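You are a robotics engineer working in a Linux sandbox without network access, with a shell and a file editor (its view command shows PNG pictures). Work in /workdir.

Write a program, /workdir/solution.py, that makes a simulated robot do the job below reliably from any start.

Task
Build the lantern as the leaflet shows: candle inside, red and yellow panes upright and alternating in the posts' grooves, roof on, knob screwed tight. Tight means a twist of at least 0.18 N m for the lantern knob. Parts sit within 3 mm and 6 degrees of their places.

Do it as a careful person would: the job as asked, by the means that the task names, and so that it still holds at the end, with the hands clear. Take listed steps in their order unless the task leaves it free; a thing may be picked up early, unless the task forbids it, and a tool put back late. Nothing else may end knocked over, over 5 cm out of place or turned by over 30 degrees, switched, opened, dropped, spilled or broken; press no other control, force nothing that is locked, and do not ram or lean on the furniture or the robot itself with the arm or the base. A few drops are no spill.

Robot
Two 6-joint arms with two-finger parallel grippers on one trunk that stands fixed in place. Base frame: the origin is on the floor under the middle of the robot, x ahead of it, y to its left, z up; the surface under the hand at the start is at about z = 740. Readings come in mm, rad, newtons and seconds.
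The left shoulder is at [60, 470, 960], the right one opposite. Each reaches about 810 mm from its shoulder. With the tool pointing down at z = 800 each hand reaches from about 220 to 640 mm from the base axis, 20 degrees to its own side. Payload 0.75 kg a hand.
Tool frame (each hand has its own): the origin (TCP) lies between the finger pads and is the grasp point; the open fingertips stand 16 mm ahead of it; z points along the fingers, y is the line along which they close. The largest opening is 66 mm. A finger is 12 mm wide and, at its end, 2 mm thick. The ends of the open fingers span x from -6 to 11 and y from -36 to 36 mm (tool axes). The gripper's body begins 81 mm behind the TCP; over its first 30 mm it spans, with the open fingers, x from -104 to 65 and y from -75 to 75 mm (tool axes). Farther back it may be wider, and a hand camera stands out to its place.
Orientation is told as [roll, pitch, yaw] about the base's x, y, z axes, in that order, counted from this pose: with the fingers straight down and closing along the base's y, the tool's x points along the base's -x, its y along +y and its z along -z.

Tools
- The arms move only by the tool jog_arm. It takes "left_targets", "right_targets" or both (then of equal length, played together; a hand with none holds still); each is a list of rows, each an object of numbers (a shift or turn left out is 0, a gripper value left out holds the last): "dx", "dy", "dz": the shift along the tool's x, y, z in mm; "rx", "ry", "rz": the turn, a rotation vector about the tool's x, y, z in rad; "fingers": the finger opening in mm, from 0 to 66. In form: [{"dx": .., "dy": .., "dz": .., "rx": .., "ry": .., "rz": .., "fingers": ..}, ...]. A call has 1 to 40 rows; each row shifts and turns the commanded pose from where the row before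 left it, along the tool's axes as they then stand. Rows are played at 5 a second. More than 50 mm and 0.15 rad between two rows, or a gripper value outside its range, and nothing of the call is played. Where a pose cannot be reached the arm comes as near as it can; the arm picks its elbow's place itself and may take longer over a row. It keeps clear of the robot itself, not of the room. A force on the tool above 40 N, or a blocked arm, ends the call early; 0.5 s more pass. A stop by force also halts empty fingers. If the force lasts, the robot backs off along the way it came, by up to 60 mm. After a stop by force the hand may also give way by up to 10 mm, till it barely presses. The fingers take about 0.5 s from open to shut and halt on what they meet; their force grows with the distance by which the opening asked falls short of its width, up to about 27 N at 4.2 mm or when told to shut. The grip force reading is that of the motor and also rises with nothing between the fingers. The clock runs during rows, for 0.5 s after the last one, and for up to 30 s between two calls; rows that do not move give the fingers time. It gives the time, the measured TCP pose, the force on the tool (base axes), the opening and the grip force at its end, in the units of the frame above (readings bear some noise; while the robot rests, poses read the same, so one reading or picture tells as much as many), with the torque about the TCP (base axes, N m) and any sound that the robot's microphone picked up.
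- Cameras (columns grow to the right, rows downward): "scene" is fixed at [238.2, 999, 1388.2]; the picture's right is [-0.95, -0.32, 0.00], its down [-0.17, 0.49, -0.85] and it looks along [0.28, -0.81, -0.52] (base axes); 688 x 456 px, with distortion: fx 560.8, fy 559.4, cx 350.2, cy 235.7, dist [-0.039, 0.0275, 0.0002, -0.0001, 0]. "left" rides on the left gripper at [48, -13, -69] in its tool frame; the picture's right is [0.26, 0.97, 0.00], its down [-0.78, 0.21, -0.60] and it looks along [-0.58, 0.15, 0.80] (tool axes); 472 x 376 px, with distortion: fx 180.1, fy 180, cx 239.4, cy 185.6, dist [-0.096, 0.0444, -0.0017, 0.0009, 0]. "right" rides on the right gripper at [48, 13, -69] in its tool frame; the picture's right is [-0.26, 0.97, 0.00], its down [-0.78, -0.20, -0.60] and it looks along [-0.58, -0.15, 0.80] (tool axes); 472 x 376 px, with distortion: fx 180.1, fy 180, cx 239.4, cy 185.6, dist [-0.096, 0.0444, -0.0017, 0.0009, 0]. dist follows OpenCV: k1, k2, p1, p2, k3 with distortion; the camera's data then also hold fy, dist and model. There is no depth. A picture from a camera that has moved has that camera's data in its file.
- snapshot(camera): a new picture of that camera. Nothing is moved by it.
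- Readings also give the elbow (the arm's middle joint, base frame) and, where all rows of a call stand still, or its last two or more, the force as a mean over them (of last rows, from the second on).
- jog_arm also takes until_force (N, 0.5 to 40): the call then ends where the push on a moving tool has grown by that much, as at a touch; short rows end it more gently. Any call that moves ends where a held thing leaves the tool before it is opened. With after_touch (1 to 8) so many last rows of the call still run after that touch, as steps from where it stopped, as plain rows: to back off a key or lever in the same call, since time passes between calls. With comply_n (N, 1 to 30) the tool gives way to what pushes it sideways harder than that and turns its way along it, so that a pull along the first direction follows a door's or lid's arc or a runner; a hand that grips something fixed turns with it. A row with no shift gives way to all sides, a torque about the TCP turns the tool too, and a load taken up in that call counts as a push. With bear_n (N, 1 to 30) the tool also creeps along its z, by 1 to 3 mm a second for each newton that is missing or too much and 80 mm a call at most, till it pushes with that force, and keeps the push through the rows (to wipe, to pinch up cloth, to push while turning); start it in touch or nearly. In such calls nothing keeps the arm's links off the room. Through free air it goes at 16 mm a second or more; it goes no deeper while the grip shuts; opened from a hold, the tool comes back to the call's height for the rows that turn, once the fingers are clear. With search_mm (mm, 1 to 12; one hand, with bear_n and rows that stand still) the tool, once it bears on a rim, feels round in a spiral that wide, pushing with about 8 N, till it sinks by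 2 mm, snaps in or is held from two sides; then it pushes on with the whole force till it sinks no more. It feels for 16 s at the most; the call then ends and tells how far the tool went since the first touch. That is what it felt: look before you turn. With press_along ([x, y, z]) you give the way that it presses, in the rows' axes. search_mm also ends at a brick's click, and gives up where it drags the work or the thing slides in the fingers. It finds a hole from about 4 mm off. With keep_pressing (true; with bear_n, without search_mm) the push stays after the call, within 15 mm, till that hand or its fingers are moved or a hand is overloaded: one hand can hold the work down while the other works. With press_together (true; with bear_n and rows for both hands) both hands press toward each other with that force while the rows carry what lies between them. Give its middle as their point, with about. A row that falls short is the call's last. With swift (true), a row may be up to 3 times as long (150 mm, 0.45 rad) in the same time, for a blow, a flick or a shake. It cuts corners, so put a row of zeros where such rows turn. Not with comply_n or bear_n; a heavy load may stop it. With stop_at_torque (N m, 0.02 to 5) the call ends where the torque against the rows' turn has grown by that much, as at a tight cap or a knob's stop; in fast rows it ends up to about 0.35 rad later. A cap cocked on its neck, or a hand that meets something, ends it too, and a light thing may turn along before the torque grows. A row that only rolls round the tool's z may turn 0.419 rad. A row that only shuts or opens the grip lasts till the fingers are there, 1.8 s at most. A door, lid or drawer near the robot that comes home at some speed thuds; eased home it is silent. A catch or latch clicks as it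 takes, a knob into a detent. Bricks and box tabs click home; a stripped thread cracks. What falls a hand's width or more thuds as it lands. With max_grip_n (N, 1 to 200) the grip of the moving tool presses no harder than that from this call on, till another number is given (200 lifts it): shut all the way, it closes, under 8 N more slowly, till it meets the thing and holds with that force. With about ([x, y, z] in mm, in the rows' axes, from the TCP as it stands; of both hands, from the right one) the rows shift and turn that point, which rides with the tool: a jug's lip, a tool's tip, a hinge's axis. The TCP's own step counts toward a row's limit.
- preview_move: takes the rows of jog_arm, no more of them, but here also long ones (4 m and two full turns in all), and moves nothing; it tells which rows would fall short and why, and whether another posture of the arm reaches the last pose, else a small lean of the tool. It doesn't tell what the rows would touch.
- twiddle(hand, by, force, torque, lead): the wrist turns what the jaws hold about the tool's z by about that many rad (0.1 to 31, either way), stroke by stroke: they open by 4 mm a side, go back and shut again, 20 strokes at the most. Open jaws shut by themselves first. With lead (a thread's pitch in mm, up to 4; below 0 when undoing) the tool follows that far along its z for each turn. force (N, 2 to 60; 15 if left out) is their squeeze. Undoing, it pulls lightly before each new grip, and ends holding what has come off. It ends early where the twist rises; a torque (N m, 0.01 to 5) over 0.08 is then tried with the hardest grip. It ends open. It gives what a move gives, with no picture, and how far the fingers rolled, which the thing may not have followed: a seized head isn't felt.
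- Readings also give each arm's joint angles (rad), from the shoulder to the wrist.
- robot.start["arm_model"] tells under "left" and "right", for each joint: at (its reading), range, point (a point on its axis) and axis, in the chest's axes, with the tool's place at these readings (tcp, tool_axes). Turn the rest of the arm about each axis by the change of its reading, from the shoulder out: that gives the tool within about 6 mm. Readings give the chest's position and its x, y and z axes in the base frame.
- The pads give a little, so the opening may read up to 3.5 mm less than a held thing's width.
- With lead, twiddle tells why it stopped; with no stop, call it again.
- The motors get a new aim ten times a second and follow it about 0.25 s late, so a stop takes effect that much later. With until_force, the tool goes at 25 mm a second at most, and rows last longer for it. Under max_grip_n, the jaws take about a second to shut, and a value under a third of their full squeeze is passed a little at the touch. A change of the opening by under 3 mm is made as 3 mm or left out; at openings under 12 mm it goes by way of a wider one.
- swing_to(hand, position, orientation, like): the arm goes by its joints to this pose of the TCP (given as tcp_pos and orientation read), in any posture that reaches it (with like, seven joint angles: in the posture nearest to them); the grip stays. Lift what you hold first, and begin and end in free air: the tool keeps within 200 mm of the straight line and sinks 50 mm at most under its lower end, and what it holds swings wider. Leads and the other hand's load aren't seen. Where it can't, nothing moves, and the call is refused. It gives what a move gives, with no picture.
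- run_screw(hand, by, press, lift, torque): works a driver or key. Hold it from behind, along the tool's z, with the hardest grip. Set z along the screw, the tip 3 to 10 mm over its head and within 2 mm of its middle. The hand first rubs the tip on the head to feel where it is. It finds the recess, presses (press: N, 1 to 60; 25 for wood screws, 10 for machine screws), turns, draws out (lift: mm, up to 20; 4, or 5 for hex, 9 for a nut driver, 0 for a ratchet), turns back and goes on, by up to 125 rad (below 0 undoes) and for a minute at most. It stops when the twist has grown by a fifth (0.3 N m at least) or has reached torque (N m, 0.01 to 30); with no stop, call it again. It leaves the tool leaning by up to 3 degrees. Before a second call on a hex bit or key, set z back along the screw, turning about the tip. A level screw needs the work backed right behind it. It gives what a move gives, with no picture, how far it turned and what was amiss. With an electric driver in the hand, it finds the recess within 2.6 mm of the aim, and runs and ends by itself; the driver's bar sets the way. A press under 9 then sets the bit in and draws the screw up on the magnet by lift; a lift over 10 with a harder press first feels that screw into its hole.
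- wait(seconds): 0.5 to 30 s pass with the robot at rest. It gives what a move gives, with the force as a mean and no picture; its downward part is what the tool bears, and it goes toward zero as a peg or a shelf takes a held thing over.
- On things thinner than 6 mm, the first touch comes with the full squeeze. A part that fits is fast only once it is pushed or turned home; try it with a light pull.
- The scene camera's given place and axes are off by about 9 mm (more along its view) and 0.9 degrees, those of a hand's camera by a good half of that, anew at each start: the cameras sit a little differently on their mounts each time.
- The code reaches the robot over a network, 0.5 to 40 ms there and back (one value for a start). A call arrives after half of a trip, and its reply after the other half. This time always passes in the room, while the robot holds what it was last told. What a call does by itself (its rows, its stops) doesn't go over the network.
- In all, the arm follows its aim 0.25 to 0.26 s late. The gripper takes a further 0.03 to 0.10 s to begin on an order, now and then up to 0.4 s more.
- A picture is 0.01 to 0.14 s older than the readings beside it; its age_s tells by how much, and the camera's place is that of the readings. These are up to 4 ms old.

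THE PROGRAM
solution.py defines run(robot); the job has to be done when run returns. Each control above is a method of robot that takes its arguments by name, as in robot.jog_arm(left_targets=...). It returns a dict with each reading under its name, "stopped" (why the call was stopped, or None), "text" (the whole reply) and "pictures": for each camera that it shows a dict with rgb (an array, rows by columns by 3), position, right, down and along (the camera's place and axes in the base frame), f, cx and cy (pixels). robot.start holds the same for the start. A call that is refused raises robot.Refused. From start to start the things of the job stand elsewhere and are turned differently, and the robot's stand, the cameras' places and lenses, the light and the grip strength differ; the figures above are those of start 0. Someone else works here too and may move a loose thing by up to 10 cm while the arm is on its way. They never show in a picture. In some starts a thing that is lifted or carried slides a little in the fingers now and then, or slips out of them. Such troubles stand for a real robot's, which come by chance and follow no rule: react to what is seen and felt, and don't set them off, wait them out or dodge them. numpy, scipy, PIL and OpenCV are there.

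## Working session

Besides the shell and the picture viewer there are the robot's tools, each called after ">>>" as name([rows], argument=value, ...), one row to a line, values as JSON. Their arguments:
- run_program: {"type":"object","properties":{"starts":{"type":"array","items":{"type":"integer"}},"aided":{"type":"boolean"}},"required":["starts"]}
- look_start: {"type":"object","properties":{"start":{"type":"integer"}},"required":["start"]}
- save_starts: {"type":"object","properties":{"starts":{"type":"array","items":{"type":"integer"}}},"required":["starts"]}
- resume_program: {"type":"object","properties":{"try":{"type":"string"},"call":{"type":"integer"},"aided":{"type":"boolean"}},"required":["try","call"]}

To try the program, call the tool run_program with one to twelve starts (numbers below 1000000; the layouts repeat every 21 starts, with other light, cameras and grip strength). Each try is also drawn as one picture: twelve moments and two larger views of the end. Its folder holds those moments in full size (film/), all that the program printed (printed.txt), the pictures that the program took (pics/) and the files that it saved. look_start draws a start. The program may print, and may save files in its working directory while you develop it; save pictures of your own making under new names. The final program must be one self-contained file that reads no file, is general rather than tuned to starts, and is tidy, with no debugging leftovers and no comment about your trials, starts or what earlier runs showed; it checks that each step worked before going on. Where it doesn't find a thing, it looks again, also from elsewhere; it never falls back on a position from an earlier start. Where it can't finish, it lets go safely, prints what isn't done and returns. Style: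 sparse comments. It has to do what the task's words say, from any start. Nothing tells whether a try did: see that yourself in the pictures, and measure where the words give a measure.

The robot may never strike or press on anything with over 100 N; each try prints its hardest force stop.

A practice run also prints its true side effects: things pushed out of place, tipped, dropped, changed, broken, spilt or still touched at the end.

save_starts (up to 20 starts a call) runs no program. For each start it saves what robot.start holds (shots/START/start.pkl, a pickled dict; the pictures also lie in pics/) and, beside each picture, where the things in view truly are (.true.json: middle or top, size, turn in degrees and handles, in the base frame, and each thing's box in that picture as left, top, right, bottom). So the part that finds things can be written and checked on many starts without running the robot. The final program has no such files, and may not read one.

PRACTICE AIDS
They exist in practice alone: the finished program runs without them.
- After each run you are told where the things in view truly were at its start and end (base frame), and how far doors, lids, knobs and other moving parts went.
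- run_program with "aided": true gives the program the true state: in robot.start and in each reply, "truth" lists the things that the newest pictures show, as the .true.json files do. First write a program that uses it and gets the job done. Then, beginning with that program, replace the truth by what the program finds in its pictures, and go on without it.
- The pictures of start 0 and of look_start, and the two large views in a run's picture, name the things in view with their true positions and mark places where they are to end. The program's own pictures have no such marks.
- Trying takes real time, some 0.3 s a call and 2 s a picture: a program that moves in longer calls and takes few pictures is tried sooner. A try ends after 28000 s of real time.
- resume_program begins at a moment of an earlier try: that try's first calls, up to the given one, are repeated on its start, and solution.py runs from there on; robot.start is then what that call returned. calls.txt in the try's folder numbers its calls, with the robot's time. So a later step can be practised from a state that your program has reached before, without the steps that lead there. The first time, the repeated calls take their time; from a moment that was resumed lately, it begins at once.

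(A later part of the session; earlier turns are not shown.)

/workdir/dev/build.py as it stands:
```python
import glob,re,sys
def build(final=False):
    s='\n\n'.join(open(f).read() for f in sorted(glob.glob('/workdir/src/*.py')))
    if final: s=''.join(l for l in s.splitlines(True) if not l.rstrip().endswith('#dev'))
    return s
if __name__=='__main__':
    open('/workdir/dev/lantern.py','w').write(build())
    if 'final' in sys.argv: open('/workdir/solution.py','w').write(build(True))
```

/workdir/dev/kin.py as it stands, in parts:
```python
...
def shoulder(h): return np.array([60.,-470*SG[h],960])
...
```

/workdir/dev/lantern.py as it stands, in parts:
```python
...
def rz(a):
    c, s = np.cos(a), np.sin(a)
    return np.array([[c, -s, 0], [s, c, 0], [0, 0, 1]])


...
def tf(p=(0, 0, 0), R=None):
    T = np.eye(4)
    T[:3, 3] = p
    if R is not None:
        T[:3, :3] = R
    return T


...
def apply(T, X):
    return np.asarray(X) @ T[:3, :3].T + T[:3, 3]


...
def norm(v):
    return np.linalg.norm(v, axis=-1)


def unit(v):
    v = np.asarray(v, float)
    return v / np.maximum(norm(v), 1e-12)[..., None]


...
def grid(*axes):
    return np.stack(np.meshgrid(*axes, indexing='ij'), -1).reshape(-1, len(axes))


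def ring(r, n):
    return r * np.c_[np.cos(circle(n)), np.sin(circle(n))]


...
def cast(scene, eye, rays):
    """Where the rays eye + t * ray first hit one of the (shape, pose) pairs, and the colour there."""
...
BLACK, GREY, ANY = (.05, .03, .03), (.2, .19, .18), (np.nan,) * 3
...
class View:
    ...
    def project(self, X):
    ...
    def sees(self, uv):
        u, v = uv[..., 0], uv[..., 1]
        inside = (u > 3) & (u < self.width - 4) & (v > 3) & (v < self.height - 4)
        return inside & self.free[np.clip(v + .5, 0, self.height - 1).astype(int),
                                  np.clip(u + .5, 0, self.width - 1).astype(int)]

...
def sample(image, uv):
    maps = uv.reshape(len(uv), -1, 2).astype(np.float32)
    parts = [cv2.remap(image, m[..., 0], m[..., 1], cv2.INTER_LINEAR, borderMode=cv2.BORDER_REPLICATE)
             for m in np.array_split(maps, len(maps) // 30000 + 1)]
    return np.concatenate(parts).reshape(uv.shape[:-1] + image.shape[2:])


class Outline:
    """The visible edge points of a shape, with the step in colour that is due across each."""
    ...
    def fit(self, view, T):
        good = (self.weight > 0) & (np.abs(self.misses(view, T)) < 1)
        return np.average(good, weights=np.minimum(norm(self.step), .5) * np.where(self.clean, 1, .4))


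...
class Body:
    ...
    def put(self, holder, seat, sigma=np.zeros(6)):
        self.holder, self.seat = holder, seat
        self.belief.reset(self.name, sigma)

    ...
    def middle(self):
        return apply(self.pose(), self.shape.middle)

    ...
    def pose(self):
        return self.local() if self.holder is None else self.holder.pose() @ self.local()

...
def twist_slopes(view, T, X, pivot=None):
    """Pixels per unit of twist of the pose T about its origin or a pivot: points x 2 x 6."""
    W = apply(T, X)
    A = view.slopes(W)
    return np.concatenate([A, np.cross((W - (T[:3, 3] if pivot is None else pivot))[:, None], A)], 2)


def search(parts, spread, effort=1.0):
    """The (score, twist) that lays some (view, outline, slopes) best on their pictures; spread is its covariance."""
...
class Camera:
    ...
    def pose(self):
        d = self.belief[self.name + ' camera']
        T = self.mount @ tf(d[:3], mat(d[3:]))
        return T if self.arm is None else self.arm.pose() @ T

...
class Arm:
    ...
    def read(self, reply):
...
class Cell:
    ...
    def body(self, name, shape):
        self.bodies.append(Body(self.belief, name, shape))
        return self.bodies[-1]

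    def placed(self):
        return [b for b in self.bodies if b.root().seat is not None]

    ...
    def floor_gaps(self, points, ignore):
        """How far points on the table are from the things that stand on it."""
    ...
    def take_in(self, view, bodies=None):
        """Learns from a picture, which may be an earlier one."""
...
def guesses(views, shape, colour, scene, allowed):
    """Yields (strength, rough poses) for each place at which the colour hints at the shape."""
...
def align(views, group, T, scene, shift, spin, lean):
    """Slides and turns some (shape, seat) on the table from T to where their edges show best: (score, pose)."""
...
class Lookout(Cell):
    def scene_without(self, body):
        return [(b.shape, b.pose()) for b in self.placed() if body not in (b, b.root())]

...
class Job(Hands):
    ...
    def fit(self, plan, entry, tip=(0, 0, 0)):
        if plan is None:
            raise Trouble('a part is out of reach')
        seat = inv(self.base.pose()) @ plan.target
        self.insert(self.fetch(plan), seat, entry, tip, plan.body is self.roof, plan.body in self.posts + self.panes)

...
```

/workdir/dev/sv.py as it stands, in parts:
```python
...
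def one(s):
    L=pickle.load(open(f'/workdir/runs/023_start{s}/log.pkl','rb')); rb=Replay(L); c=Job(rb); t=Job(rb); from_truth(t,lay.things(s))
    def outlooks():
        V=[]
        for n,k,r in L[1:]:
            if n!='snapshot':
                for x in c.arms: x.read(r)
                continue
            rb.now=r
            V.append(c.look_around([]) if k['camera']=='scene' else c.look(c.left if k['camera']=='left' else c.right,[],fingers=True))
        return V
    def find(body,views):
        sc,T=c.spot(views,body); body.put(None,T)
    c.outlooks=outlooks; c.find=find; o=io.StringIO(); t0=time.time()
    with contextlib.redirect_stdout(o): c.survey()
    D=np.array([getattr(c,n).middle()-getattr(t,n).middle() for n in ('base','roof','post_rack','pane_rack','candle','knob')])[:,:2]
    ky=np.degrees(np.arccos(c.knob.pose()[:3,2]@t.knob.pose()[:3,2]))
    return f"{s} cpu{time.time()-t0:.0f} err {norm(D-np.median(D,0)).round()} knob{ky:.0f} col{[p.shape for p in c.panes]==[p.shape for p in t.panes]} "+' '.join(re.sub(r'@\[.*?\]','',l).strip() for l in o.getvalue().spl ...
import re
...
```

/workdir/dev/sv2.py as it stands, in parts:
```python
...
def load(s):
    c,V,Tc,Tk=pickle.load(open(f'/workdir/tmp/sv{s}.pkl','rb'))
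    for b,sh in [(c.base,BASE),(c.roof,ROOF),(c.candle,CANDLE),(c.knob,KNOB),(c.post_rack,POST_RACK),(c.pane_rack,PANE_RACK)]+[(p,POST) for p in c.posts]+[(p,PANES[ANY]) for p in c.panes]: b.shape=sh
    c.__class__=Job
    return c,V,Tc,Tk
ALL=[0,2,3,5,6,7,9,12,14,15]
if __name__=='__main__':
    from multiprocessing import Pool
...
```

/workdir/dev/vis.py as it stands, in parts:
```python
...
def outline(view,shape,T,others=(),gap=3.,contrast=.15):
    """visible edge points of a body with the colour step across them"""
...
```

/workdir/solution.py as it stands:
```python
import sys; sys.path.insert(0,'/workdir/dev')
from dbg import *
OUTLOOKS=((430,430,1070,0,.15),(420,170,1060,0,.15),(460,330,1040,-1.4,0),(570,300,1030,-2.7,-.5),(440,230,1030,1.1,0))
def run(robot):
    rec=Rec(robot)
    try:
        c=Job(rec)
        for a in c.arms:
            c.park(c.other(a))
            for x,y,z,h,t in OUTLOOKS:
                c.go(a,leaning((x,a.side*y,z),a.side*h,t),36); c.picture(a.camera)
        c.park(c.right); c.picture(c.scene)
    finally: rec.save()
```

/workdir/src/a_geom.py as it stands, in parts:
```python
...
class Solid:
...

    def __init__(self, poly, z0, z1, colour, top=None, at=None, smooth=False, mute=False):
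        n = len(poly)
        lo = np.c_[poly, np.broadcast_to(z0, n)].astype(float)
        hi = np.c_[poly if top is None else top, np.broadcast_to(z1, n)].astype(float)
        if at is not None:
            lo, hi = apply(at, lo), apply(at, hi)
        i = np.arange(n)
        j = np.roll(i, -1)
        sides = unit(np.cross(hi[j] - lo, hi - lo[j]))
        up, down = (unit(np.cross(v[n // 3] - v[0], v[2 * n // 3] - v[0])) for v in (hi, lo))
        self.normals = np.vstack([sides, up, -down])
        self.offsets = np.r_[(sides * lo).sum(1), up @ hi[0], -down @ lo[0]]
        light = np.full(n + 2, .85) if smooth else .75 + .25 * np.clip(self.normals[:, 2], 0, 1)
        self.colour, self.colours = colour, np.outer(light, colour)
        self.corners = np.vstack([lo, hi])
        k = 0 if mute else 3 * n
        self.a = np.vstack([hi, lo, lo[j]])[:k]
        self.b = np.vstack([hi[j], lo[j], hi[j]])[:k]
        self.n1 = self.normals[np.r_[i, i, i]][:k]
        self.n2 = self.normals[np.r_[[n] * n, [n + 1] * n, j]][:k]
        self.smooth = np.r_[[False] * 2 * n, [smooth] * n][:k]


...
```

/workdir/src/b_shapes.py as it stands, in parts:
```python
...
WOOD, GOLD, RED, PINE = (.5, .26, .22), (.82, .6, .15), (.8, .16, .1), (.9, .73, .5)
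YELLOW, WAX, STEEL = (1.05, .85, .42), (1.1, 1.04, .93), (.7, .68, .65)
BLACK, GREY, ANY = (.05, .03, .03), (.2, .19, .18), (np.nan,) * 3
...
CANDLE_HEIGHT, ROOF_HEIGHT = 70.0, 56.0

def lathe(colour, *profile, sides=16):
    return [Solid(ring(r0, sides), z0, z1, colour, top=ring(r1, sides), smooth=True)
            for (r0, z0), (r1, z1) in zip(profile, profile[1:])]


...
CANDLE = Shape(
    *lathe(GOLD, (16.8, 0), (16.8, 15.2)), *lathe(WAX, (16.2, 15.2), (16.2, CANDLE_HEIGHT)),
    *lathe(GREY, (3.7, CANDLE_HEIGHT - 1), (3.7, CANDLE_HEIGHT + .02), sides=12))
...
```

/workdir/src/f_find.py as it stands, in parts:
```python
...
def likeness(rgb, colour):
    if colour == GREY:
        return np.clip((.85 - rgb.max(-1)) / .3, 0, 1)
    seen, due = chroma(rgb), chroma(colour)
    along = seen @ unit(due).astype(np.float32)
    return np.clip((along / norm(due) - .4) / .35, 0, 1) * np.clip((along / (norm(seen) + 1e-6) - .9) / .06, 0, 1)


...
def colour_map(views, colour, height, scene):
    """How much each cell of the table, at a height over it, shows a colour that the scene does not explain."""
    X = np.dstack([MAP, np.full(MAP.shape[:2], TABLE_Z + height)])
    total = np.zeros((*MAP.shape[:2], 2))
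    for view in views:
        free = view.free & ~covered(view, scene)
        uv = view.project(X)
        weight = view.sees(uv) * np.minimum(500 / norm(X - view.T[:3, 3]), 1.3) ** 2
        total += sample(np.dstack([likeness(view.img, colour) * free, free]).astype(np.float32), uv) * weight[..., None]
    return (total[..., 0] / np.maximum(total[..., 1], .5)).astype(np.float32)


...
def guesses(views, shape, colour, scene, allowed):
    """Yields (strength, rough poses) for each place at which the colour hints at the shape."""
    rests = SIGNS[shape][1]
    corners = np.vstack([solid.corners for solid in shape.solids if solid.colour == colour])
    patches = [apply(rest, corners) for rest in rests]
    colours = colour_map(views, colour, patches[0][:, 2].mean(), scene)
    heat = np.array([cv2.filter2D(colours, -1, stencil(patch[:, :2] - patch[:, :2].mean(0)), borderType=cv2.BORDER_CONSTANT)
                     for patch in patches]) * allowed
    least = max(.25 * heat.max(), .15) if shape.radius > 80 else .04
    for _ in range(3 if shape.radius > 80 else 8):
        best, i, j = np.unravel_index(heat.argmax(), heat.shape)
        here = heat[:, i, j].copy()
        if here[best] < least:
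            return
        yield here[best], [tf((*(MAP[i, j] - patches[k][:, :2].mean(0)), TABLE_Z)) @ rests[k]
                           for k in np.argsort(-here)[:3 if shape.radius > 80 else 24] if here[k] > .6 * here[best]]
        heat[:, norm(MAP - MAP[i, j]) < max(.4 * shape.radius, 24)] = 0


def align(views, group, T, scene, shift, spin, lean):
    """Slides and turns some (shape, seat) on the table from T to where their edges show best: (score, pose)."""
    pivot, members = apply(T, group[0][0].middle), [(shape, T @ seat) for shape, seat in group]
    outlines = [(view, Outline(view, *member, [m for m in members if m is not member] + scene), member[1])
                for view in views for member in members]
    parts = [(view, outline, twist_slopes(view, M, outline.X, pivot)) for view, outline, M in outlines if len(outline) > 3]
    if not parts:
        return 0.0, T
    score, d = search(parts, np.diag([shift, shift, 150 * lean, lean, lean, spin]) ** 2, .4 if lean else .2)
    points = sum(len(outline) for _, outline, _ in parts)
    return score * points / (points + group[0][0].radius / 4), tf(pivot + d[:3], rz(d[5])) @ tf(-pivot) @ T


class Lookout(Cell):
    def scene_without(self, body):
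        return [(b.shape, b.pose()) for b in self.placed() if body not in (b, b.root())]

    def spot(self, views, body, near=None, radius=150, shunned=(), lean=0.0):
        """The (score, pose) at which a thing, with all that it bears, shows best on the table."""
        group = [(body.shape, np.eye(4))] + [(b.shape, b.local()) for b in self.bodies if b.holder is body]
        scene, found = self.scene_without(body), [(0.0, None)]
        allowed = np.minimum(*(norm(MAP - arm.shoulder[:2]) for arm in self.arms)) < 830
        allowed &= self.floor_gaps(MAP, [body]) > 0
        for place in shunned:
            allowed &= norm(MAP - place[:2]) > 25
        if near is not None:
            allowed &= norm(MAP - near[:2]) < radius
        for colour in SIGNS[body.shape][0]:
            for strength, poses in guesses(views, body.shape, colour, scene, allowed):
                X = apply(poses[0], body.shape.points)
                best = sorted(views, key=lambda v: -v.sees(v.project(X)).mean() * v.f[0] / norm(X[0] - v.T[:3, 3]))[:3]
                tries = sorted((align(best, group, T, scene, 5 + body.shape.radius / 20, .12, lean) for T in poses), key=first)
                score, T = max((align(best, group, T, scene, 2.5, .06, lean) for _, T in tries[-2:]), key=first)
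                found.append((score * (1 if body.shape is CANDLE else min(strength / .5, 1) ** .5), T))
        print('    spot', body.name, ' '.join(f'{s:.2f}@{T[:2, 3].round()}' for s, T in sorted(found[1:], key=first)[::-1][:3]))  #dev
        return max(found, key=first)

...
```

View /workdir/tmp/m.png

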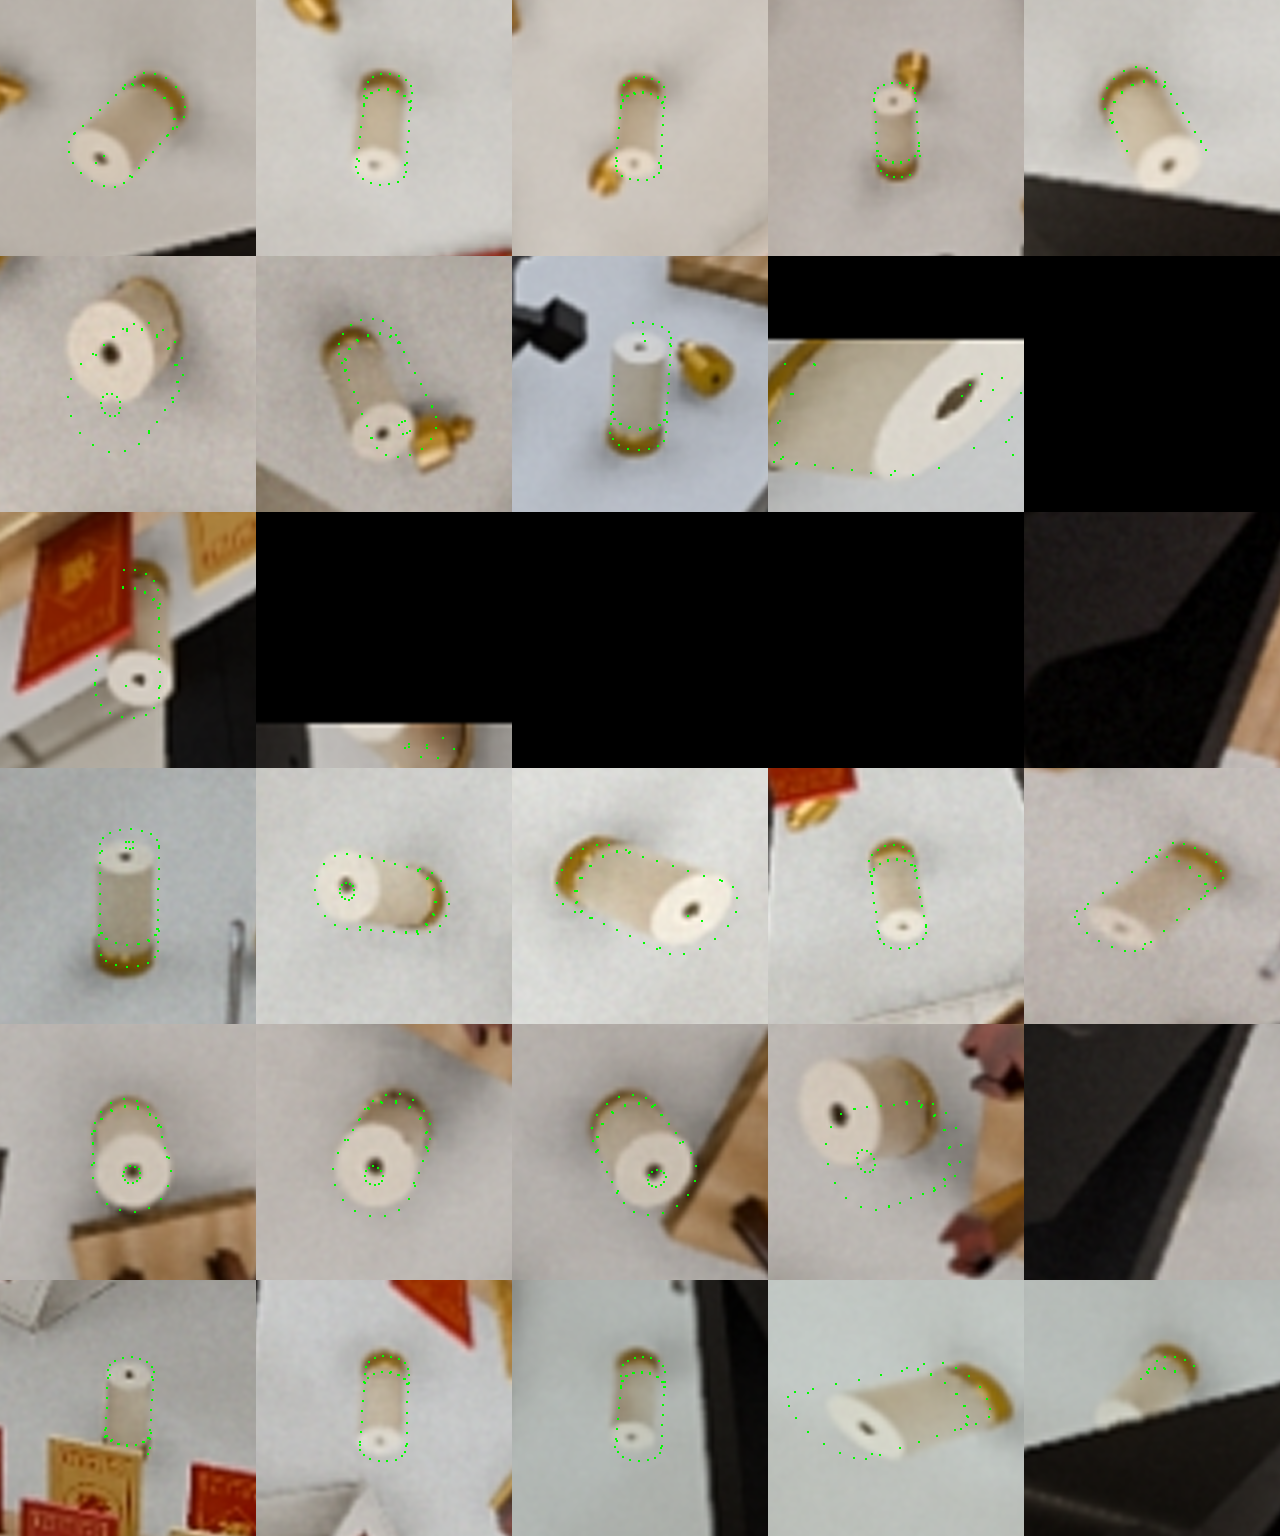

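```bash
cd /workdir/dev && cat > cv2_.py <<'EOF'
from sv2 import *
R=[]
for s in ALL:
    c,V,Tc,Tk=load(s); X=apply(Tc,CANDLE.points)
    old=[v.project(X).mean(0) for v in V]
    print(s,' '.join(v.camera.name[0]+str(sum(b.holder is None for b in v.outlines)) for v in V),'sig',[np.sqrt(np.diag(c.belief.P)[c.belief.blocks[a.name+' zeros']]).max().round(3) for a in c.arms],end=' shift ')
    for v,o in zip(V,old):
        c.take_in(v,[]); uv=v.project(X)
        if v.sees(uv).mean()>.95:
            print(v.camera.name[0],norm(uv.mean(0)-o).round(1),end=' ')
            sc,T=align([v],[(CANDLE,np.eye(4))],Tc,c.scene_without(c.candle),5,.01,0)
            if sc>.5:
                e=v.T[:3,3]; d=unit((e-T[:3,3])*[1,1,0]); n=np.cross(d,UP); p=T[:3,3]
                g=lambda P:np.median(sample(v.img,v.project(np.array(P)+p)).reshape(-1,3),0)
                tab=g([n*30,-n*30,n*35,-n*35,d*35])
                R.append(np.r_[g(np.c_[ring(10,8),[70]*8])/tab,g([d*16+UP*z for z in (30,40,50)])/tab,g([d*16.8+UP*z for z in (5,7,9)])/tab,tab])
    print()
R=np.array(R); print(len(R)); print(np.percentile(R,[10,50,90],axis=0))
EOF
python3 cv2_.py
```

```text
0 l3 l4 l3 l3 l3 r1 r2 r3 r1 r1 s4 sig [np.float64(0.007), np.float64(0.009)] shift l 3.1 r 3.9 
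2 l1 l3 l3 l2 l1 r1 r3 r3 r2 r1 s3 sig [np.float64(0.008), np.float64(0.008)] shift l 1.5 l 1.0 r 1.7 s 0.0 
3 l3 l4 l3 l3 l3 r1 r2 r3 r1 r1 s4 sig [np.float64(0.007), np.float64(0.009)] shift r 1.4 r 1.2 
5 l3 l4 l4 l3 l3 r1 r3 r3 r2 r1 s4 sig [np.float64(0.008), np.float64(0.008)] shift r 1.7 s 0.0 
6 l3 l3 l3 l2 l2 r1 r2 r3 r1 r1 s2 sig [np.float64(0.007), np.float64(0.009)] shift l 12.0 l 8.3 
7 l3 l4 l4 l3 l2 r2 r3 r3 r2 r2 s4 sig [np.float64(0.007), np.float64(0.008)] shift r 2.1 
9 l3 l4 l4 l2 l2 r2 r4 r4 r2 r2 s3 sig [np.float64(0.007), np.float64(0.008)] shift l 1.3 l 0.6 r 1.3 r 2.3 r 2.7 s 0.0 
12 l3 l4 l3 l2 l3 r2 r2 r3 r2 r1 s4 sig [np.float64(0.007), np.float64(0.008)] shift l 2.3 s 0.0 
14 l3 l4 l3 l4 l3 r1 r2 r3 r1 r1 s4 sig [np.float64(0.007), np.float64(0.009)] shift l 13.5 l 1.1 l 0.3 l 1.4 
15 l3 l4 l3 l4 l4 r1 r2 r3 r1 r1 s3 sig [np.float64(0.007), np.float64(0.01)] shift l 2.4 l 1.7 r 0.6 s 0.0 
16
[[1.12 1.11 1.05 0.94 0.87 0.76 0.62 0.46 0.12 0.95 0.95 0.95]
 [1.15 1.12 1.08 0.97 0.91 0.81 0.68 0.52 0.21 0.96 0.96 0.98]
 [1.18 1.15 1.1  1.02 0.96 0.86 0.76 0.58 0.28 1.   1.01 1.01]]
```

```bash
cd /workdir && python3 - <<'EOF'
import re
def sub(f,a,b,n=1):
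    s=open(f).read(); assert s.count(a)>=1,(f,a); open(f,'w').write(s.replace(a,b) if n==0 else s.replace(a,b,n))
sub('src/a_geom.py',"top=None, at=None, smooth=False, mute=False):","top=None, at=None, smooth=False, mute=False, lid=None):")
sub('src/a_geom.py',"        self.corners = np.vstack([lo, hi])\n","        self.colours[n] = lid or self.colours[n]\n        self.corners = np.vstack([lo, hi])\n")
sub('src/b_shapes.py',"def lathe(colour, *profile, sides=16):","def lathe(colour, *profile, sides=16, lid=None):")
sub('src/b_shapes.py',"top=ring(r1, sides), smooth=True)","top=ring(r1, sides), smooth=True, lid=lid)")
sub('src/b_shapes.py',"*lathe(WAX, (16.2, 15.2), (16.2, CANDLE_HEIGHT)),","*lathe(WAX, (16.2, 15.2), (16.2, CANDLE_HEIGHT), lid=(1.15, 1.12, 1.08)),")
sub('src/b_shapes.py',"(1.1, 1.04, .93)","(1.13, 1.06, .95)")
sub('src/f_find.py',"        return np.clip((.85 - rgb.max(-1)) / .3, 0, 1)\n","""        around = cv2.morphologyEx(rgb, cv2.MORPH_CLOSE, np.ones((9, 9)))
        return np.clip(((around - rgb).min(-1) - .04) / .15, 0, 1) * np.clip((around.min(-1) - .85) / .15, 0, 1)
""")
sub('src/f_find.py',"""        scene, found = self.scene_without(body), [(0.0, None)]
""","""        scene, found = self.scene_without(body), [(0.0, None)]
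        for view in views:
            self.take_in(view, [])
""")
sub('src/f_find.py',"""            for view in views:
                self.take_in(view, [])
            finds =""","            finds =")
EOF
cat > dev/ed.py <<'EOF'
def sub(f,a,b):
    f='/workdir/src/'+f if '/' not in f else f
    s=open(f).read(); assert s.count(a)==1,(f,s.count(a),a); open(f,'w').write(s.replace(a,b))
EOF
python3 dev/build.py; cd dev; cat > cv3.py <<'EOF'
from sv2 import *
def one(s):
    c,V,Tc,Tk=load(s); o=io.StringIO(); t0=time.time(); out=f'{s}: '
    for b,Tt in ((c.knob,Tk),(c.candle,Tc)):
        with contextlib.redirect_stdout(o): sc,T=c.spot(V,b)
        b.put(None,T); e=norm((b.middle()-apply(Tt,b.shape.middle))[:2])
        out+=f"{b.name} err {e:.0f} ang {np.degrees(np.arccos(np.clip(T[:3,2]@Tt[:3,2],-1,1))):.0f} "+re.sub(r'@\[.*?\]','',o.getvalue().splitlines()[-1].split(b.name)[1])+' | '
    return out+f'{time.time()-t0:.0f}s'
import re
if __name__=='__main__':
    from multiprocessing import Pool
    with Pool(2) as p: print('\n'.join(p.map(one,ALL,1)))
EOF
python3 cv3.py
```

```text
0: knob err 7 ang 3  0.93 0.72 0.55 | candle err 6 ang 0  0.67 0.57 0.28 | 2s
2: knob err 1 ang 2  0.87 0.73 0.42 | candle err 2 ang 0  0.80 0.37 0.37 | 2s
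3: knob err 3 ang 2  0.90 0.78 0.70 | candle err 4 ang 0  0.78 0.77 0.34 | 2s
5: knob err 5 ang 1  0.80 0.65 0.55 | candle err 2 ang 0  0.78 0.76 0.33 | 2s
6: knob err 4 ang 2  0.78 0.30 0.29 | candle err 2 ang 0  0.49 0.27 0.27 | 2s
7: knob err 5 ang 2  0.87 0.70 0.40 | candle err 6 ang 0  0.67 0.40 0.35 | 3s
9: knob err 3 ang 5  0.60 0.48 0.16 | candle err 3 ang 0  0.52 0.25 0.19 | 2s
12: knob err 5 ang 6  0.82 0.63 0.57 | candle err 6 ang 0  0.77 0.75 0.26 | 2s
14: knob err 4 ang 2  0.72 0.56 0.43 | candle err 2 ang 0  0.50 0.38 0.32 | 3s
15: knob err 2 ang 0  0.89 0.54 0.45 | candle err 391 ang 0  0.31 0.31 0.30 | 2s
```

```bash
cd /workdir/dev; cat > cv4.py <<'EOF'
from sv2 import *
for s in (15,6,9,14):
    c,V,Tc,Tk=load(s); c.knob.put(None,Tk); b=c.candle
    for v in V: c.take_in(v,[])
    scene=c.scene_without(b); allowed=c.floor_gaps(MAP,[b])>0; allowed&=np.minimum(*(norm(MAP - arm.shoulder[:2]) for arm in c.arms)) < 830
    print(s,Tc[:2,3])
    for col in SIGNS[CANDLE][0]:
        print('  ',[(round(float(st),2),int(norm(P[0][:2,3]-Tc[:2,3]))) for st,P in guesses(V,CANDLE,col,scene,allowed)])
    X=apply(Tc,CANDLE.points)
    best=sorted(V,key=lambda v:-v.sees(v.project(X)).mean()*v.f[0]/norm(X[0]-v.T[:3,3]))[:4]
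    print('  ',[(v.camera.name[0],round(align([v],[(CANDLE,np.eye(4))],Tc,scene,5,.01,0)[0],2),align([v],[(CANDLE,np.eye(4))],Tc,scene,5,.01,0)[1][:2,3].round()) for v in best],align(best[:3],[(CANDLE,np.eye(4))],Tc,scene,5,.01,0)[0])
EOF
python3 cv4.py
```

```text
15 [626.32  10.9 ]
   [(0.42, 668), (0.37, 688), (0.37, 313), (0.33, 388), (0.3, 442), (0.25, 564), (0.17, 356), (0.15, 365)]
   [(0.69, 521), (0.68, 590), (0.52, 288), (0.51, 427), (0.51, 528), (0.46, 293), (0.45, 502), (0.43, 376)]
   [('s', np.float64(0.7), array([619.,   7.])), ('r', np.float64(0.76), array([627.,   8.])), ('l', np.float64(0.74), array([624.,  20.])), ('l', np.float64(0.78), array([620.,  24.]))] 0.6427428691454931
6 [440.2  85.1]
   [(0.23, 766), (0.23, 693), (0.2, 697), (0.18, 681), (0.16, 687), (0.15, 682), (0.15, 683), (0.15, 698)]
   [(0.9, 693), (0.5, 726), (0.45, 653), (0.43, 750), (0.41, 627), (0.38, 2), (0.37, 601), (0.33, 573)]
   [('l', np.float64(0.61), array([440.,  86.])), ('l', np.float64(0.72), array([449.,  95.])), ('s', np.float64(0.73), array([440.,  92.])), ('r', np.float64(0.69), array([443.,  84.]))] 0.47344701619297014
9 [ 721.29 -209.56]
   [(0.28, 1077), (0.23, 1069), (0.22, 1059), (0.22, 1073), (0.21, 1062), (0.2, 1065), (0.18, 1057), (0.15, 994)]
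   [(0.43, 598), (0.37, 624), (0.36, 729), (0.34, 775), (0.28, 432), (0.27, 7), (0.25, 754), (0.25, 380)]
   [('s', np.float64(0.74), array([ 719., -200.])), ('r', np.float64(0.68), array([ 719., -212.])), ('r', np.float64(0.72), array([ 714., -209.])), ('r', np.float64(0.73), array([ 714., -209.]))] 0.4908620230001729
14 [439.64 279.43]
   [(0.34, 414), (0.25, 443), (0.23, 730), (0.19, 989), (0.17, 389), (0.14, 1042), (0.1, 382), (0.1, 419)]
   [(0.6, 772), (0.48, 713), (0.44, 1), (0.25, 401), (0.25, 747), (0.24, 359), (0.24, 735), (0.2, 346)]
   [('l', np.float64(0.61), array([441., 276.])), ('l', np.float64(0.63), array([439., 283.])), ('l', np.float64(0.6), array([438., 275.])), ('l', np.float64(0.68), array([439., 282.]))] 0.47938067741167606
```

```bash
cd /workdir/dev && python3 - <<'EOF'
from ed import sub
s=open('/workdir/src/f_find.py').read()
a=s.index('def align('); b=s.index('class Lookout')
s=s[:a]+'''def align(views, group, T, scene, shift, spin, lean):
    """Slides and turns some (shape, seat) on the table from T to where their edges show best: (score, pose)."""
    pivot, members = apply(T, group[0][0].middle), [(shape, T @ seat) for shape, seat in group]
    fits = [(group[0][0].radius / 4, 0.0, np.zeros(6))]
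    for view in views:
        outlines = [(Outline(view, *member, [m for m in members if m is not member] + scene), member[1]) for member in members]
        parts = [(view, outline, twist_slopes(view, M, outline.X, pivot)) for outline, M in outlines if len(outline) > 3]
        if parts:
            spread = np.diag([shift, shift, 150 * lean, lean, lean, spin]) ** 2
            fits.append((sum(len(outline) for _, outline, _ in parts), *search(parts, spread, .4 if lean else .15)))
    points, scores, _ = zip(*fits)
    d = max(fits, key=lambda fit: fit[0] * fit[1])[2]
    return np.average(scores, weights=points), tf(pivot + d[:3], rz(d[5])) @ tf(-pivot) @ T


'''+s[b:]
open('/workdir/src/f_find.py','w').write(s)
sub('f_find.py',"for _ in range(3 if shape.radius > 80 else 8):","for _ in range(3 if shape.radius > 80 else 24 if colour == GREY else 8):")
sub('f_find.py',"""                tries = sorted((align(best, group, T, scene, 5 + body.shape.radius / 20, .12, lean) for T in poses), key=first)
                score, T = max((align(best, group, T, scene, 2.5, .06, lean) for _, T in tries[-2:]), key=first)
""","""                tries = sorted((align(best, group, T, scene, 5 + body.shape.radius / 20, .12, lean) for T in poses), key=first)
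                score, T = max((align(best, group, T, scene, 3.5, .06, lean) for _, T in tries[-2:]), key=first)
""")
sub('f_find.py',"""        return np.clip(((around - rgb).min(-1) - .04) / .15, 0, 1) * np.clip((around.min(-1) - .85) / .15, 0, 1)
""","""        dots = np.clip(((around - rgb).min(-1) - .04) / .15, 0, 1) * np.clip((around.min(-1) - .85) / .15, 0, 1)
        return cv2.dilate(dots, np.ones((3, 3)))
""")
EOF
python3 build.py; python3 cv3.py; python3 cv4.py | grep -v "('"
```

```text
0: knob err 7 ang 0  0.93 0.65 0.57 | candle err 7 ang 0  0.81 0.80 0.39 | 3s
2: knob err 2 ang 5  0.89 0.73 0.45 | candle err 4 ang 0  0.81 0.34 0.34 | 3s
3: knob err 4 ang 1  0.91 0.79 0.72 | candle err 5 ang 0  0.79 0.79 0.31 | 3s
5: knob err 1 ang 8  0.87 0.68 0.59 | candle err 0 ang 0  0.81 0.81 0.35 | 3s
6: knob err 10 ang 2  0.85 0.33 0.28 | candle err 13 ang 0  0.76 0.76 0.28 | 2s
7: knob err 5 ang 3  0.86 0.69 0.42 | candle err 4 ang 0  0.66 0.37 0.37 | 3s
9: knob err 4 ang 2  0.80 0.62 0.21 | candle err 10 ang 0  0.79 0.24 0.22 | 3s
12: knob err 5 ang 8  0.88 0.72 0.65 | candle err 7 ang 0  0.79 0.78 0.36 | 3s
14: knob err 4 ang 1  0.88 0.58 0.53 | candle err 4 ang 0  0.69 0.35 0.34 | 3s
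15: knob err 3 ang 0  0.89 0.66 0.56 | candle err 4 ang 0  0.81 0.33 0.33 | 3s
15 [626.32  10.9 ]
   [(0.42, 668), (0.37, 688), (0.37, 313), (0.33, 388), (0.3, 442), (0.25, 564), (0.17, 356), (0.15, 365)]
   [(0.86, 526), (0.64, 430), (0.63, 288), (0.6, 566), (0.58, 588), (0.55, 483), (0.55, 376), (0.53, 532), (0.52, 293), (0.52, 283), (0.51, 497), (0.51, 13), (0.5, 501), (0.43, 376), (0.43, 591), (0.41, 573), (0.4, 327), (0.4, 605), (0.38, 260), (0.37, 221), (0.35, 302), (0.33, 537), (0.32, 245), (0.31, 529)]
6 [440.2  85.1]
   [(0.23, 766), (0.23, 693), (0.2, 697), (0.18, 681), (0.16, 687), (0.15, 682), (0.15, 683), (0.15, 698)]
   [(0.87, 693), (0.59, 2), (0.53, 770), (0.52, 734), (0.52, 647), (0.51, 631), (0.5, 806), (0.47, 609), (0.43, 830), (0.42, 586), (0.41, 665), (0.4, 166), (0.37, 562), (0.36, 564), (0.32, 27), (0.32, 519), (0.27, 529), (0.26, 356), (0.25, 532), (0.25, 225), (0.24, 458), (0.24, 403), (0.23, 595), (0.21, 611)]
9 [ 721.29 -209.56]
   [(0.28, 1077), (0.23, 1069), (0.22, 1059), (0.22, 1073), (0.21, 1062), (0.2, 1065), (0.18, 1057), (0.15, 994)]
   [(0.57, 7), (0.53, 729), (0.52, 775), (0.48, 522), (0.44, 754), (0.44, 628), (0.43, 602), (0.4, 488), (0.39, 378), (0.36, 434), (0.36, 473), (0.36, 402), (0.32, 417), (0.3, 700), (0.3, 679), (0.29, 381), (0.27, 403), (0.24, 434), (0.23, 621), (0.22, 658), (0.22, 461), (0.21, 506), (0.21, 368), (0.21, 361)]
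14 [439.64 279.43]
   [(0.34, 414), (0.25, 443), (0.23, 730), (0.19, 989), (0.17, 389), (0.14, 1042), (0.1, 382), (0.1, 419)]
   [(0.82, 772), (0.68, 1), (0.54, 706), (0.39, 346), (0.34, 401), (0.34, 359), (0.33, 426), (0.32, 395), (0.32, 739), (0.25, 347), (0.25, 716), (0.25, 373), (0.25, 747), (0.24, 428), (0.24, 370), (0.24, 709), (0.24, 664), (0.23, 407), (0.23, 465), (0.23, 400), (0.21, 314), (0.21, 342), (0.2, 253), (0.2, 361)]
```

```bash
cd /workdir/dev; cat > cv5.py <<'EOF'
from sv2 import *
for s in ALL:
    c,V,Tc,Tk=load(s); out=[]
    for v in V: c.take_in(v,[])
    for pane in c.panes:
        X, seen, seen2 = apply(pane.pose(), grid((-22, 0, 22), (0,), (30, 50,75, 95))), [], []
        for view in V:
            eye, uv = view.T[:3, 3], view.project(X)
            t=cast([(p.shape, p.pose()) for p in c.placed() if p is not pane], eye, X - eye)[0]
            t2=cast([(p.shape, p.pose()) for p in c.panes if p is not pane], eye, X - eye)[0]
            rgb = sample(view.img, uv).reshape(-1, 3); r=1 - rgb[:, 1] / np.maximum(rgb[:, 0], .05)
            ok=view.sees(uv)& (np.abs(unit(X - eye) @ pane.pose()[:3, 1]) > .3)
            seen+=list(r[ok&(t2>9)]); seen2+=list(r[ok&(t>1)])
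        out.append(f"{np.median(seen) if seen else 0:.2f}/{len(seen)},{np.median(seen2) if seen2 else 0:.2f}/{len(seen2)}")
    print(s,' '.join(out))
EOF
python3 cv5.py
```

```text
0 0.34/14,0.34/14 0.71/12,0.71/12 0.33/12,0.33/12 0.72/1,0.72/1 0.00/0,0.00/0 0.48/7,0.48/7
2 0.31/12,0.31/12 0.46/3,0.46/3 0.18/2,0.18/2 0.63/12,0.63/12 0.34/12,0.34/12 0.66/11,0.66/11
3 0.27/16,0.27/16 0.69/12,0.69/12 0.28/21,0.28/21 0.67/1,0.67/1 0.17/12,0.17/12 0.56/18,0.56/18
5 0.24/62,0.23/71 0.62/41,0.61/43 0.21/51,0.21/51 0.71/65,0.71/65 0.32/41,0.32/41 0.69/41,0.69/41
6 0.24/12,0.24/12 0.77/12,0.77/12 0.27/4,0.27/4 0.64/8,0.64/8 0.31/16,0.31/16 0.67/15,0.67/15
7 0.31/10,0.31/10 0.69/12,0.69/12 0.35/8,0.35/8 0.00/0,0.00/0 0.20/12,0.20/12 0.53/12,0.53/12
9 0.25/18,0.25/18 0.51/14,0.51/14 0.20/16,0.20/16 0.65/36,0.65/36 0.34/25,0.34/25 0.64/35,0.64/35
12 0.26/21,0.26/21 0.62/24,0.62/24 0.26/19,0.26/19 0.66/24,0.66/24 0.31/31,0.31/31 0.61/36,0.61/36
14 0.29/14,0.29/14 0.70/17,0.70/17 0.32/12,0.32/12 0.40/1,0.40/1 0.19/9,0.19/9 0.54/12,0.54/12
15 0.24/10,0.23/14 0.67/8,0.66/12 0.24/19,0.23/23 0.60/28,0.60/28 0.32/35,0.32/35 0.66/50,0.66/50
```

```bash
cd /workdir; ls runs/021_start19 | head -20; ls dev | tr '\n' ' '; cat runs/021_start19/solution.py 2>/dev/null | head -80; cat runs/021_start19/printed.txt | cut -c1-170 | grep -v '^  \[' | head -70; grep -h shut runs/01[26]_start19/printed.txt | head -30
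```

```text
calls.txt
ck_snug.pkl
film
film.png
log.pkl
ov
pics
printed.txt
solution.py
__pycache__ build.py cc.py cv1.py cv2_.py cv3.py cv4.py cv5.py data.py dbg.py dc.py dc2.py dc3.py dr.py ed.py err1.py err2.py err3.py fing.py fing2.py fing3.py fr1.py fr2.py fr3.py g1.py g2.py g3.py g4.py g5.py geo0.py geo1.py geo2.py jr.py kin.py lantern.py lay.py mock.py mont.py plot.py sv.py sv2.py t1.py vis.py import sys,re; sys.path.insert(0,'/workdir/dev')
from dbg import *
def run(robot):
    rec=Rec(robot); hook(rec,True)
    try: go(rec)
    finally: rec.save()
def go(rec):
    c,_=restore(rec,'/workdir/runs/019_start19/ck_roofed.pkl'); k=c.knob
    for a in c.arms: a.read(rec.start)
    seats = [(0, c.base.pose() @ lift(KNOB_SEAT) @ turn(rz(x))) for x in circle(12)]
    plan=c.choose(k, KNOB_HANDLING, seats, 15, True); a=c.fetch(plan); c.sight(a,k); c.park(c.right)
    seat=inv(c.base.pose())@plan.target
    def tool(h):
        T=c.base.pose()@seat@lift(h)@inv(k.local()); return T
    c.go(a,tool(35)); r=-2.7-a.q[5]; a.roll(r,.4); seat=seat@turn(rz(-r))
    c.sight(a,k,c.base); c.move(a,tool(17),step=6,learn=.6); c.sight(a,k,c.base); sp(c,k,seat,(0,0,0),'over')
    c.move(a,tool(14),tool(9),step=2.5,learn=0); sp(c,k,seat,(0,0,0),'touch')
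    def rep(tag):
        D=inv(c.base.pose()@lift(KNOB_SEAT))@k.pose(); r=a.reply
        print(f"{tag:8s} t={r['time']:.0f} knob={D[:3,3].round(1)} q6={a.q[5]:.2f} off={(a.command[5]-a.q[5])*1e3:.0f} F={r['left_wrist_force']} Mz={r['left_moment'][2]} w={a.opening} fit={k.fit:.2f} baseyaw={np.degrees(yaw_of(c.base.pose())):.1f}")
    for n in range(4): a.roll(1.35,.2); rep('turn')
    c.sight(a,k,c.base); rep('seen')
    G=a.pose(); c.move(a,lift(4)@G,step=2,learn=0); rep('pull'); c.move(a,G,step=2,learn=0)
    for n in range(12):
        D=inv(c.base.pose())@k.pose(); k.put(c.base,lift(D[2,3]),[.1,.1,1,.003,.003,0])
        a.grip(40); a.roll(-2.7-a.q[5],.41); c.sight(a,c.base); rep('back')
        G=k.pose()@turn(rz(yaw_of(inv(k.pose())@a.pose()@inv(KNOB_HANDLING.holds[0].pose))))@KNOB_HANDLING.holds[0].pose
        a.settle(G,PINCH,1.2,3,1.2); a.grip(0); k.put(a,inv(a.pose())@k.pose())
        c.move(a,lift(-2)@a.pose(),learn=0)
        s=a.roll(5.4,.2,stop_at_torque=.12); rep('turned')
        if s: print(a.reply['text'].splitlines()[-3:]); break
    ckpt(c,rec,'snug')
    for n in range(8):
        a.roll(.04,.02); rep('nudge')
        if abs(a.reply['left_moment'][2])>.36: break
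    a.grip(40); rep('open'); k.put(c.base,lift(KNOB_SEAT),[.1,.1,1,.003,.003,0]); c.sight(a,c.base); rep('end')
fetch knob 7.2 r-110>l0 [466. 170. 928.]
   shut t=678 err=[-0.3  0.5 -0.5] w=27.4 g=30.1
   shut t=699 err=[-1.4  1.1 -2.6] w=27.4 g=30.3
   over     t=718 tip=[ 1.8 -0.3 13.2] rot=[-0.   0.9  0.6] Fz=1.6 inhand=[ 0.4  0.  -0.5 -0.1  1.2  0.2] fit=0.90/62
   touch    t=720 tip=[ 0.7 -0.3 11.8] rot=[-0.1  0.  -0.1] Fz=6.6
turn     t=722 knob=[ 0.1  0.5 11.1] q6=-1.32 off=6 F=[-3.2, 2.9, 1.8] Mz=0.1 w=27.4 fit=0.90 baseyaw=91.1
turn     t=724 knob=[ 0.   0.9 10.4] q6=0.04 off=0 F=[-1.7, 2.0, 2.4] Mz=0.13 w=27.4 fit=0.90 baseyaw=91.1
turn     t=726 knob=[-0.1 -0.4 10.2] q6=1.39 off=4 F=[1.9, -1.8, 3.3] Mz=0.06 w=27.4 fit=0.90 baseyaw=91.1
turn     t=728 knob=[-0.5 -0.5  9.2] q6=2.73 off=5 F=[-3.4, 2.9, -0.5] Mz=0.12 w=27.4 fit=0.90 baseyaw=91.1
seen     t=728 knob=[-0.3 -0.4  9.3] q6=2.73 off=5 F=[-3.4, 2.9, -0.5] Mz=0.12 w=27.4 fit=0.87 baseyaw=90.8
pull     t=730 knob=[-1.4 -0.7 14.7] q6=2.74 off=-6 F=[-1.0, 0.6, -4.8] Mz=-0.06 w=27.4 fit=0.87 baseyaw=90.8
back     t=737 knob=[-0.   0.   5.5] q6=-2.68 off=-20 F=[-5.9, 4.7, -1.6] Mz=-0.07 w=40.6 fit=0.83 baseyaw=90.9
turned   t=750 knob=[-0.7  0.3  5.4] q6=2.71 off=-0 F=[7.8, -5.2, 3.4] Mz=0.11 w=27.4 fit=0.83 baseyaw=90.9
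back     t=755 knob=[-0.   0.1  4.5] q6=-2.68 off=-19 F=[0.1, 0.9, 0.9] Mz=-0.08 w=39.5 fit=0.76 baseyaw=90.9
turned   t=770 knob=[0.1 0.3 3.7] q6=2.72 off=2 F=[2.4, -1.3, 1.2] Mz=0.11 w=27.7 fit=0.76 baseyaw=90.9
back     t=775 knob=[-0.   0.   3.7] q6=-2.69 off=-10 F=[-2.9, 2.7, -0.8] Mz=-0.12 w=39.5 fit=0.73 baseyaw=91.4
turned   t=787 knob=[-1.   0.8  2.7] q6=2.70 off=8 F=[5.4, -3.8, 3.1] Mz=0.11 w=27.4 fit=0.73 baseyaw=91.4
back     t=792 knob=[-0.   0.   2.9] q6=-2.68 off=-23 F=[2.7, -1.6, 1.6] Mz=-0.08 w=40.3 fit=0.83 baseyaw=91.5
turned   t=806 knob=[-0.1  0.8  2.1] q6=2.71 off=6 F=[0.3, -0.4, -2.0] Mz=0.13 w=27.7 fit=0.83 baseyaw=91.5
back     t=810 knob=[-0.   0.   2.2] q6=-2.68 off=-18 F=[-1.2, -0.1, 1.3] Mz=-0.08 w=39.5 fit=0.78 baseyaw=91.5
turned   t=824 knob=[-0.6  0.6  1.9] q6=2.71 off=4 F=[1.1, -1.5, -0.9] Mz=0.17 w=28.0 fit=0.78 baseyaw=91.5
back     t=829 knob=[-0.   0.1  1.2] q6=-2.68 off=-19 F=[4.1, -3.8, 1.4] Mz=-0.09 w=39.8 fit=0.78 baseyaw=91.5
turned   t=841 knob=[-1.1  0.8  0.2] q6=2.70 off=2 F=[5.4, -5.9, 4.2] Mz=0.1 w=27.7 fit=0.78 baseyaw=91.5
back     t=846 knob=[-0.   0.   0.3] q6=-2.68 off=-20 F=[-0.1, -0.3, -1.3] Mz=-0.1 w=39.8 fit=0.78 baseyaw=91.5
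   STOP 92 jog_arm stopped in row 27 (left hand): the torque grew by the amount asked; the commanded pose is now the measured one
turned   t=860 knob=[-0.5  0.3 -0.6] q6=2.39 off=2 F=[4.6, -3.7, 1.3] Mz=-0.28 w=27.4 fit=0.78 baseyaw=91.5
['chest position: [-0.0, -0.0, 960.0]', 'chest axes: [[1.0, 0.0, 0.0], [0.0, 1.0, 0.0], [0.0, 0.0, 1.0]]', 'stopped in row 27 (left hand): the torque grew by the amount a
CKPT snug call 92
nudge    t=862 knob=[-0.5  0.3 -0.6] q6=2.40 off=30 F=[4.5, -3.2, 1.7] Mz=0.32 w=27.4 fit=0.78 baseyaw=91.5
nudge    t=863 knob=[-0.5  0.3 -0.6] q6=2.44 off=35 F=[4.8, -4.7, 1.5] Mz=0.3 w=27.4 fit=0.78 baseyaw=91.5
nudge    t=864 knob=[-0.4  0.1 -0.6] q6=2.48 off=35 F=[6.0, -5.0, 4.4] Mz=0.33 w=27.4 fit=0.78 baseyaw=91.5
nudge    t=865 knob=[-0.4  0.1 -0.6] q6=2.52 off=34 F=[3.8, -4.1, 2.3] Mz=0.34 w=27.4 fit=0.78 baseyaw=91.5
nudge    t=866 knob=[-0.3  0.1 -0.6] q6=2.55 off=38 F=[4.2, -5.2, 1.6] Mz=0.39 w=27.4 fit=0.78 baseyaw=91.5
open     t=867 knob=[-0.5 -0.1 -0.6] q6=2.56 off=26 F=[4.0, -3.8, 1.5] Mz=0.09 w=40.3 fit=0.78 baseyaw=91.5
end      t=867 knob=[-0.2 -0.   0.2] q6=2.56 off=26 F=[4.0, -3.8, 1.5] Mz=0.09 w=40.3 fit=0.77 baseyaw=91.5
shut         t=59 p=[532.4 -56.3 807.2] err=[ 1.7  0.7 -1. ] F=[-6.2, -4.3, 1.5] w=31.1 g=29.9
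shut         t=74 p=[ 389.2  -89.5 1021.2] err=[-0.9 -0.3 -0.5] F=[-6.8, 9.6, -0.7] w=31.1 g=30.0
shut         t=108 p=[420.  328.  865.3] err=[ 0.8 -0.1  0.7] F=[3.4, -0.4, 5.4] w=17.1 g=29.4
shut         t=142 p=[373.1 346.3 865.5] err=[ 0.9 -0.4  0.5] F=[3.0, 0.1, 4.1] w=17.1 g=29.9
shut         t=172 p=[461.  435.4 864. ] err=[-0.4  0.5  2. ] F=[-0.2, -1.9, 2.3] w=17.1 g=30.4
   shut t=177 err=[-0.1 -0.9  0.9] w=17.1 g=29.8
   shut t=209 err=[-0.6 -0.3 -0.1] w=17.1 g=29.9
   shut t=250 err=[-0.7 -0.3 -0.8] w=17.1 g=29.8
   shut t=282 err=[ 0.4 -0.2  0.9] w=17.1 g=29.9
   shut t=318 err=[ 0.1 -0.4  0.2] w=2.0 g=29.9
   shut t=353 err=[ 0.3 -0.1  0.5] w=2.0 g=29.7
   shut t=399 err=[-0.  -0.7 -0.5] w=2.0 g=30.1
   shut t=438 err=[-1.3  0.4  0.4] w=2.0 g=30.3
   shut t=483 err=[ 0.9 -0.3 -0.6] w=2.0 g=30.0
   shut t=518 err=[-0.3  0.5  1.4] w=2.0 g=29.8
   shut t=568 err=[0.5 0.1 0.6] w=2.0 g=30.1
   shut t=597 err=[-0.3  0.2 -0.3] w=2.0 g=29.9
```

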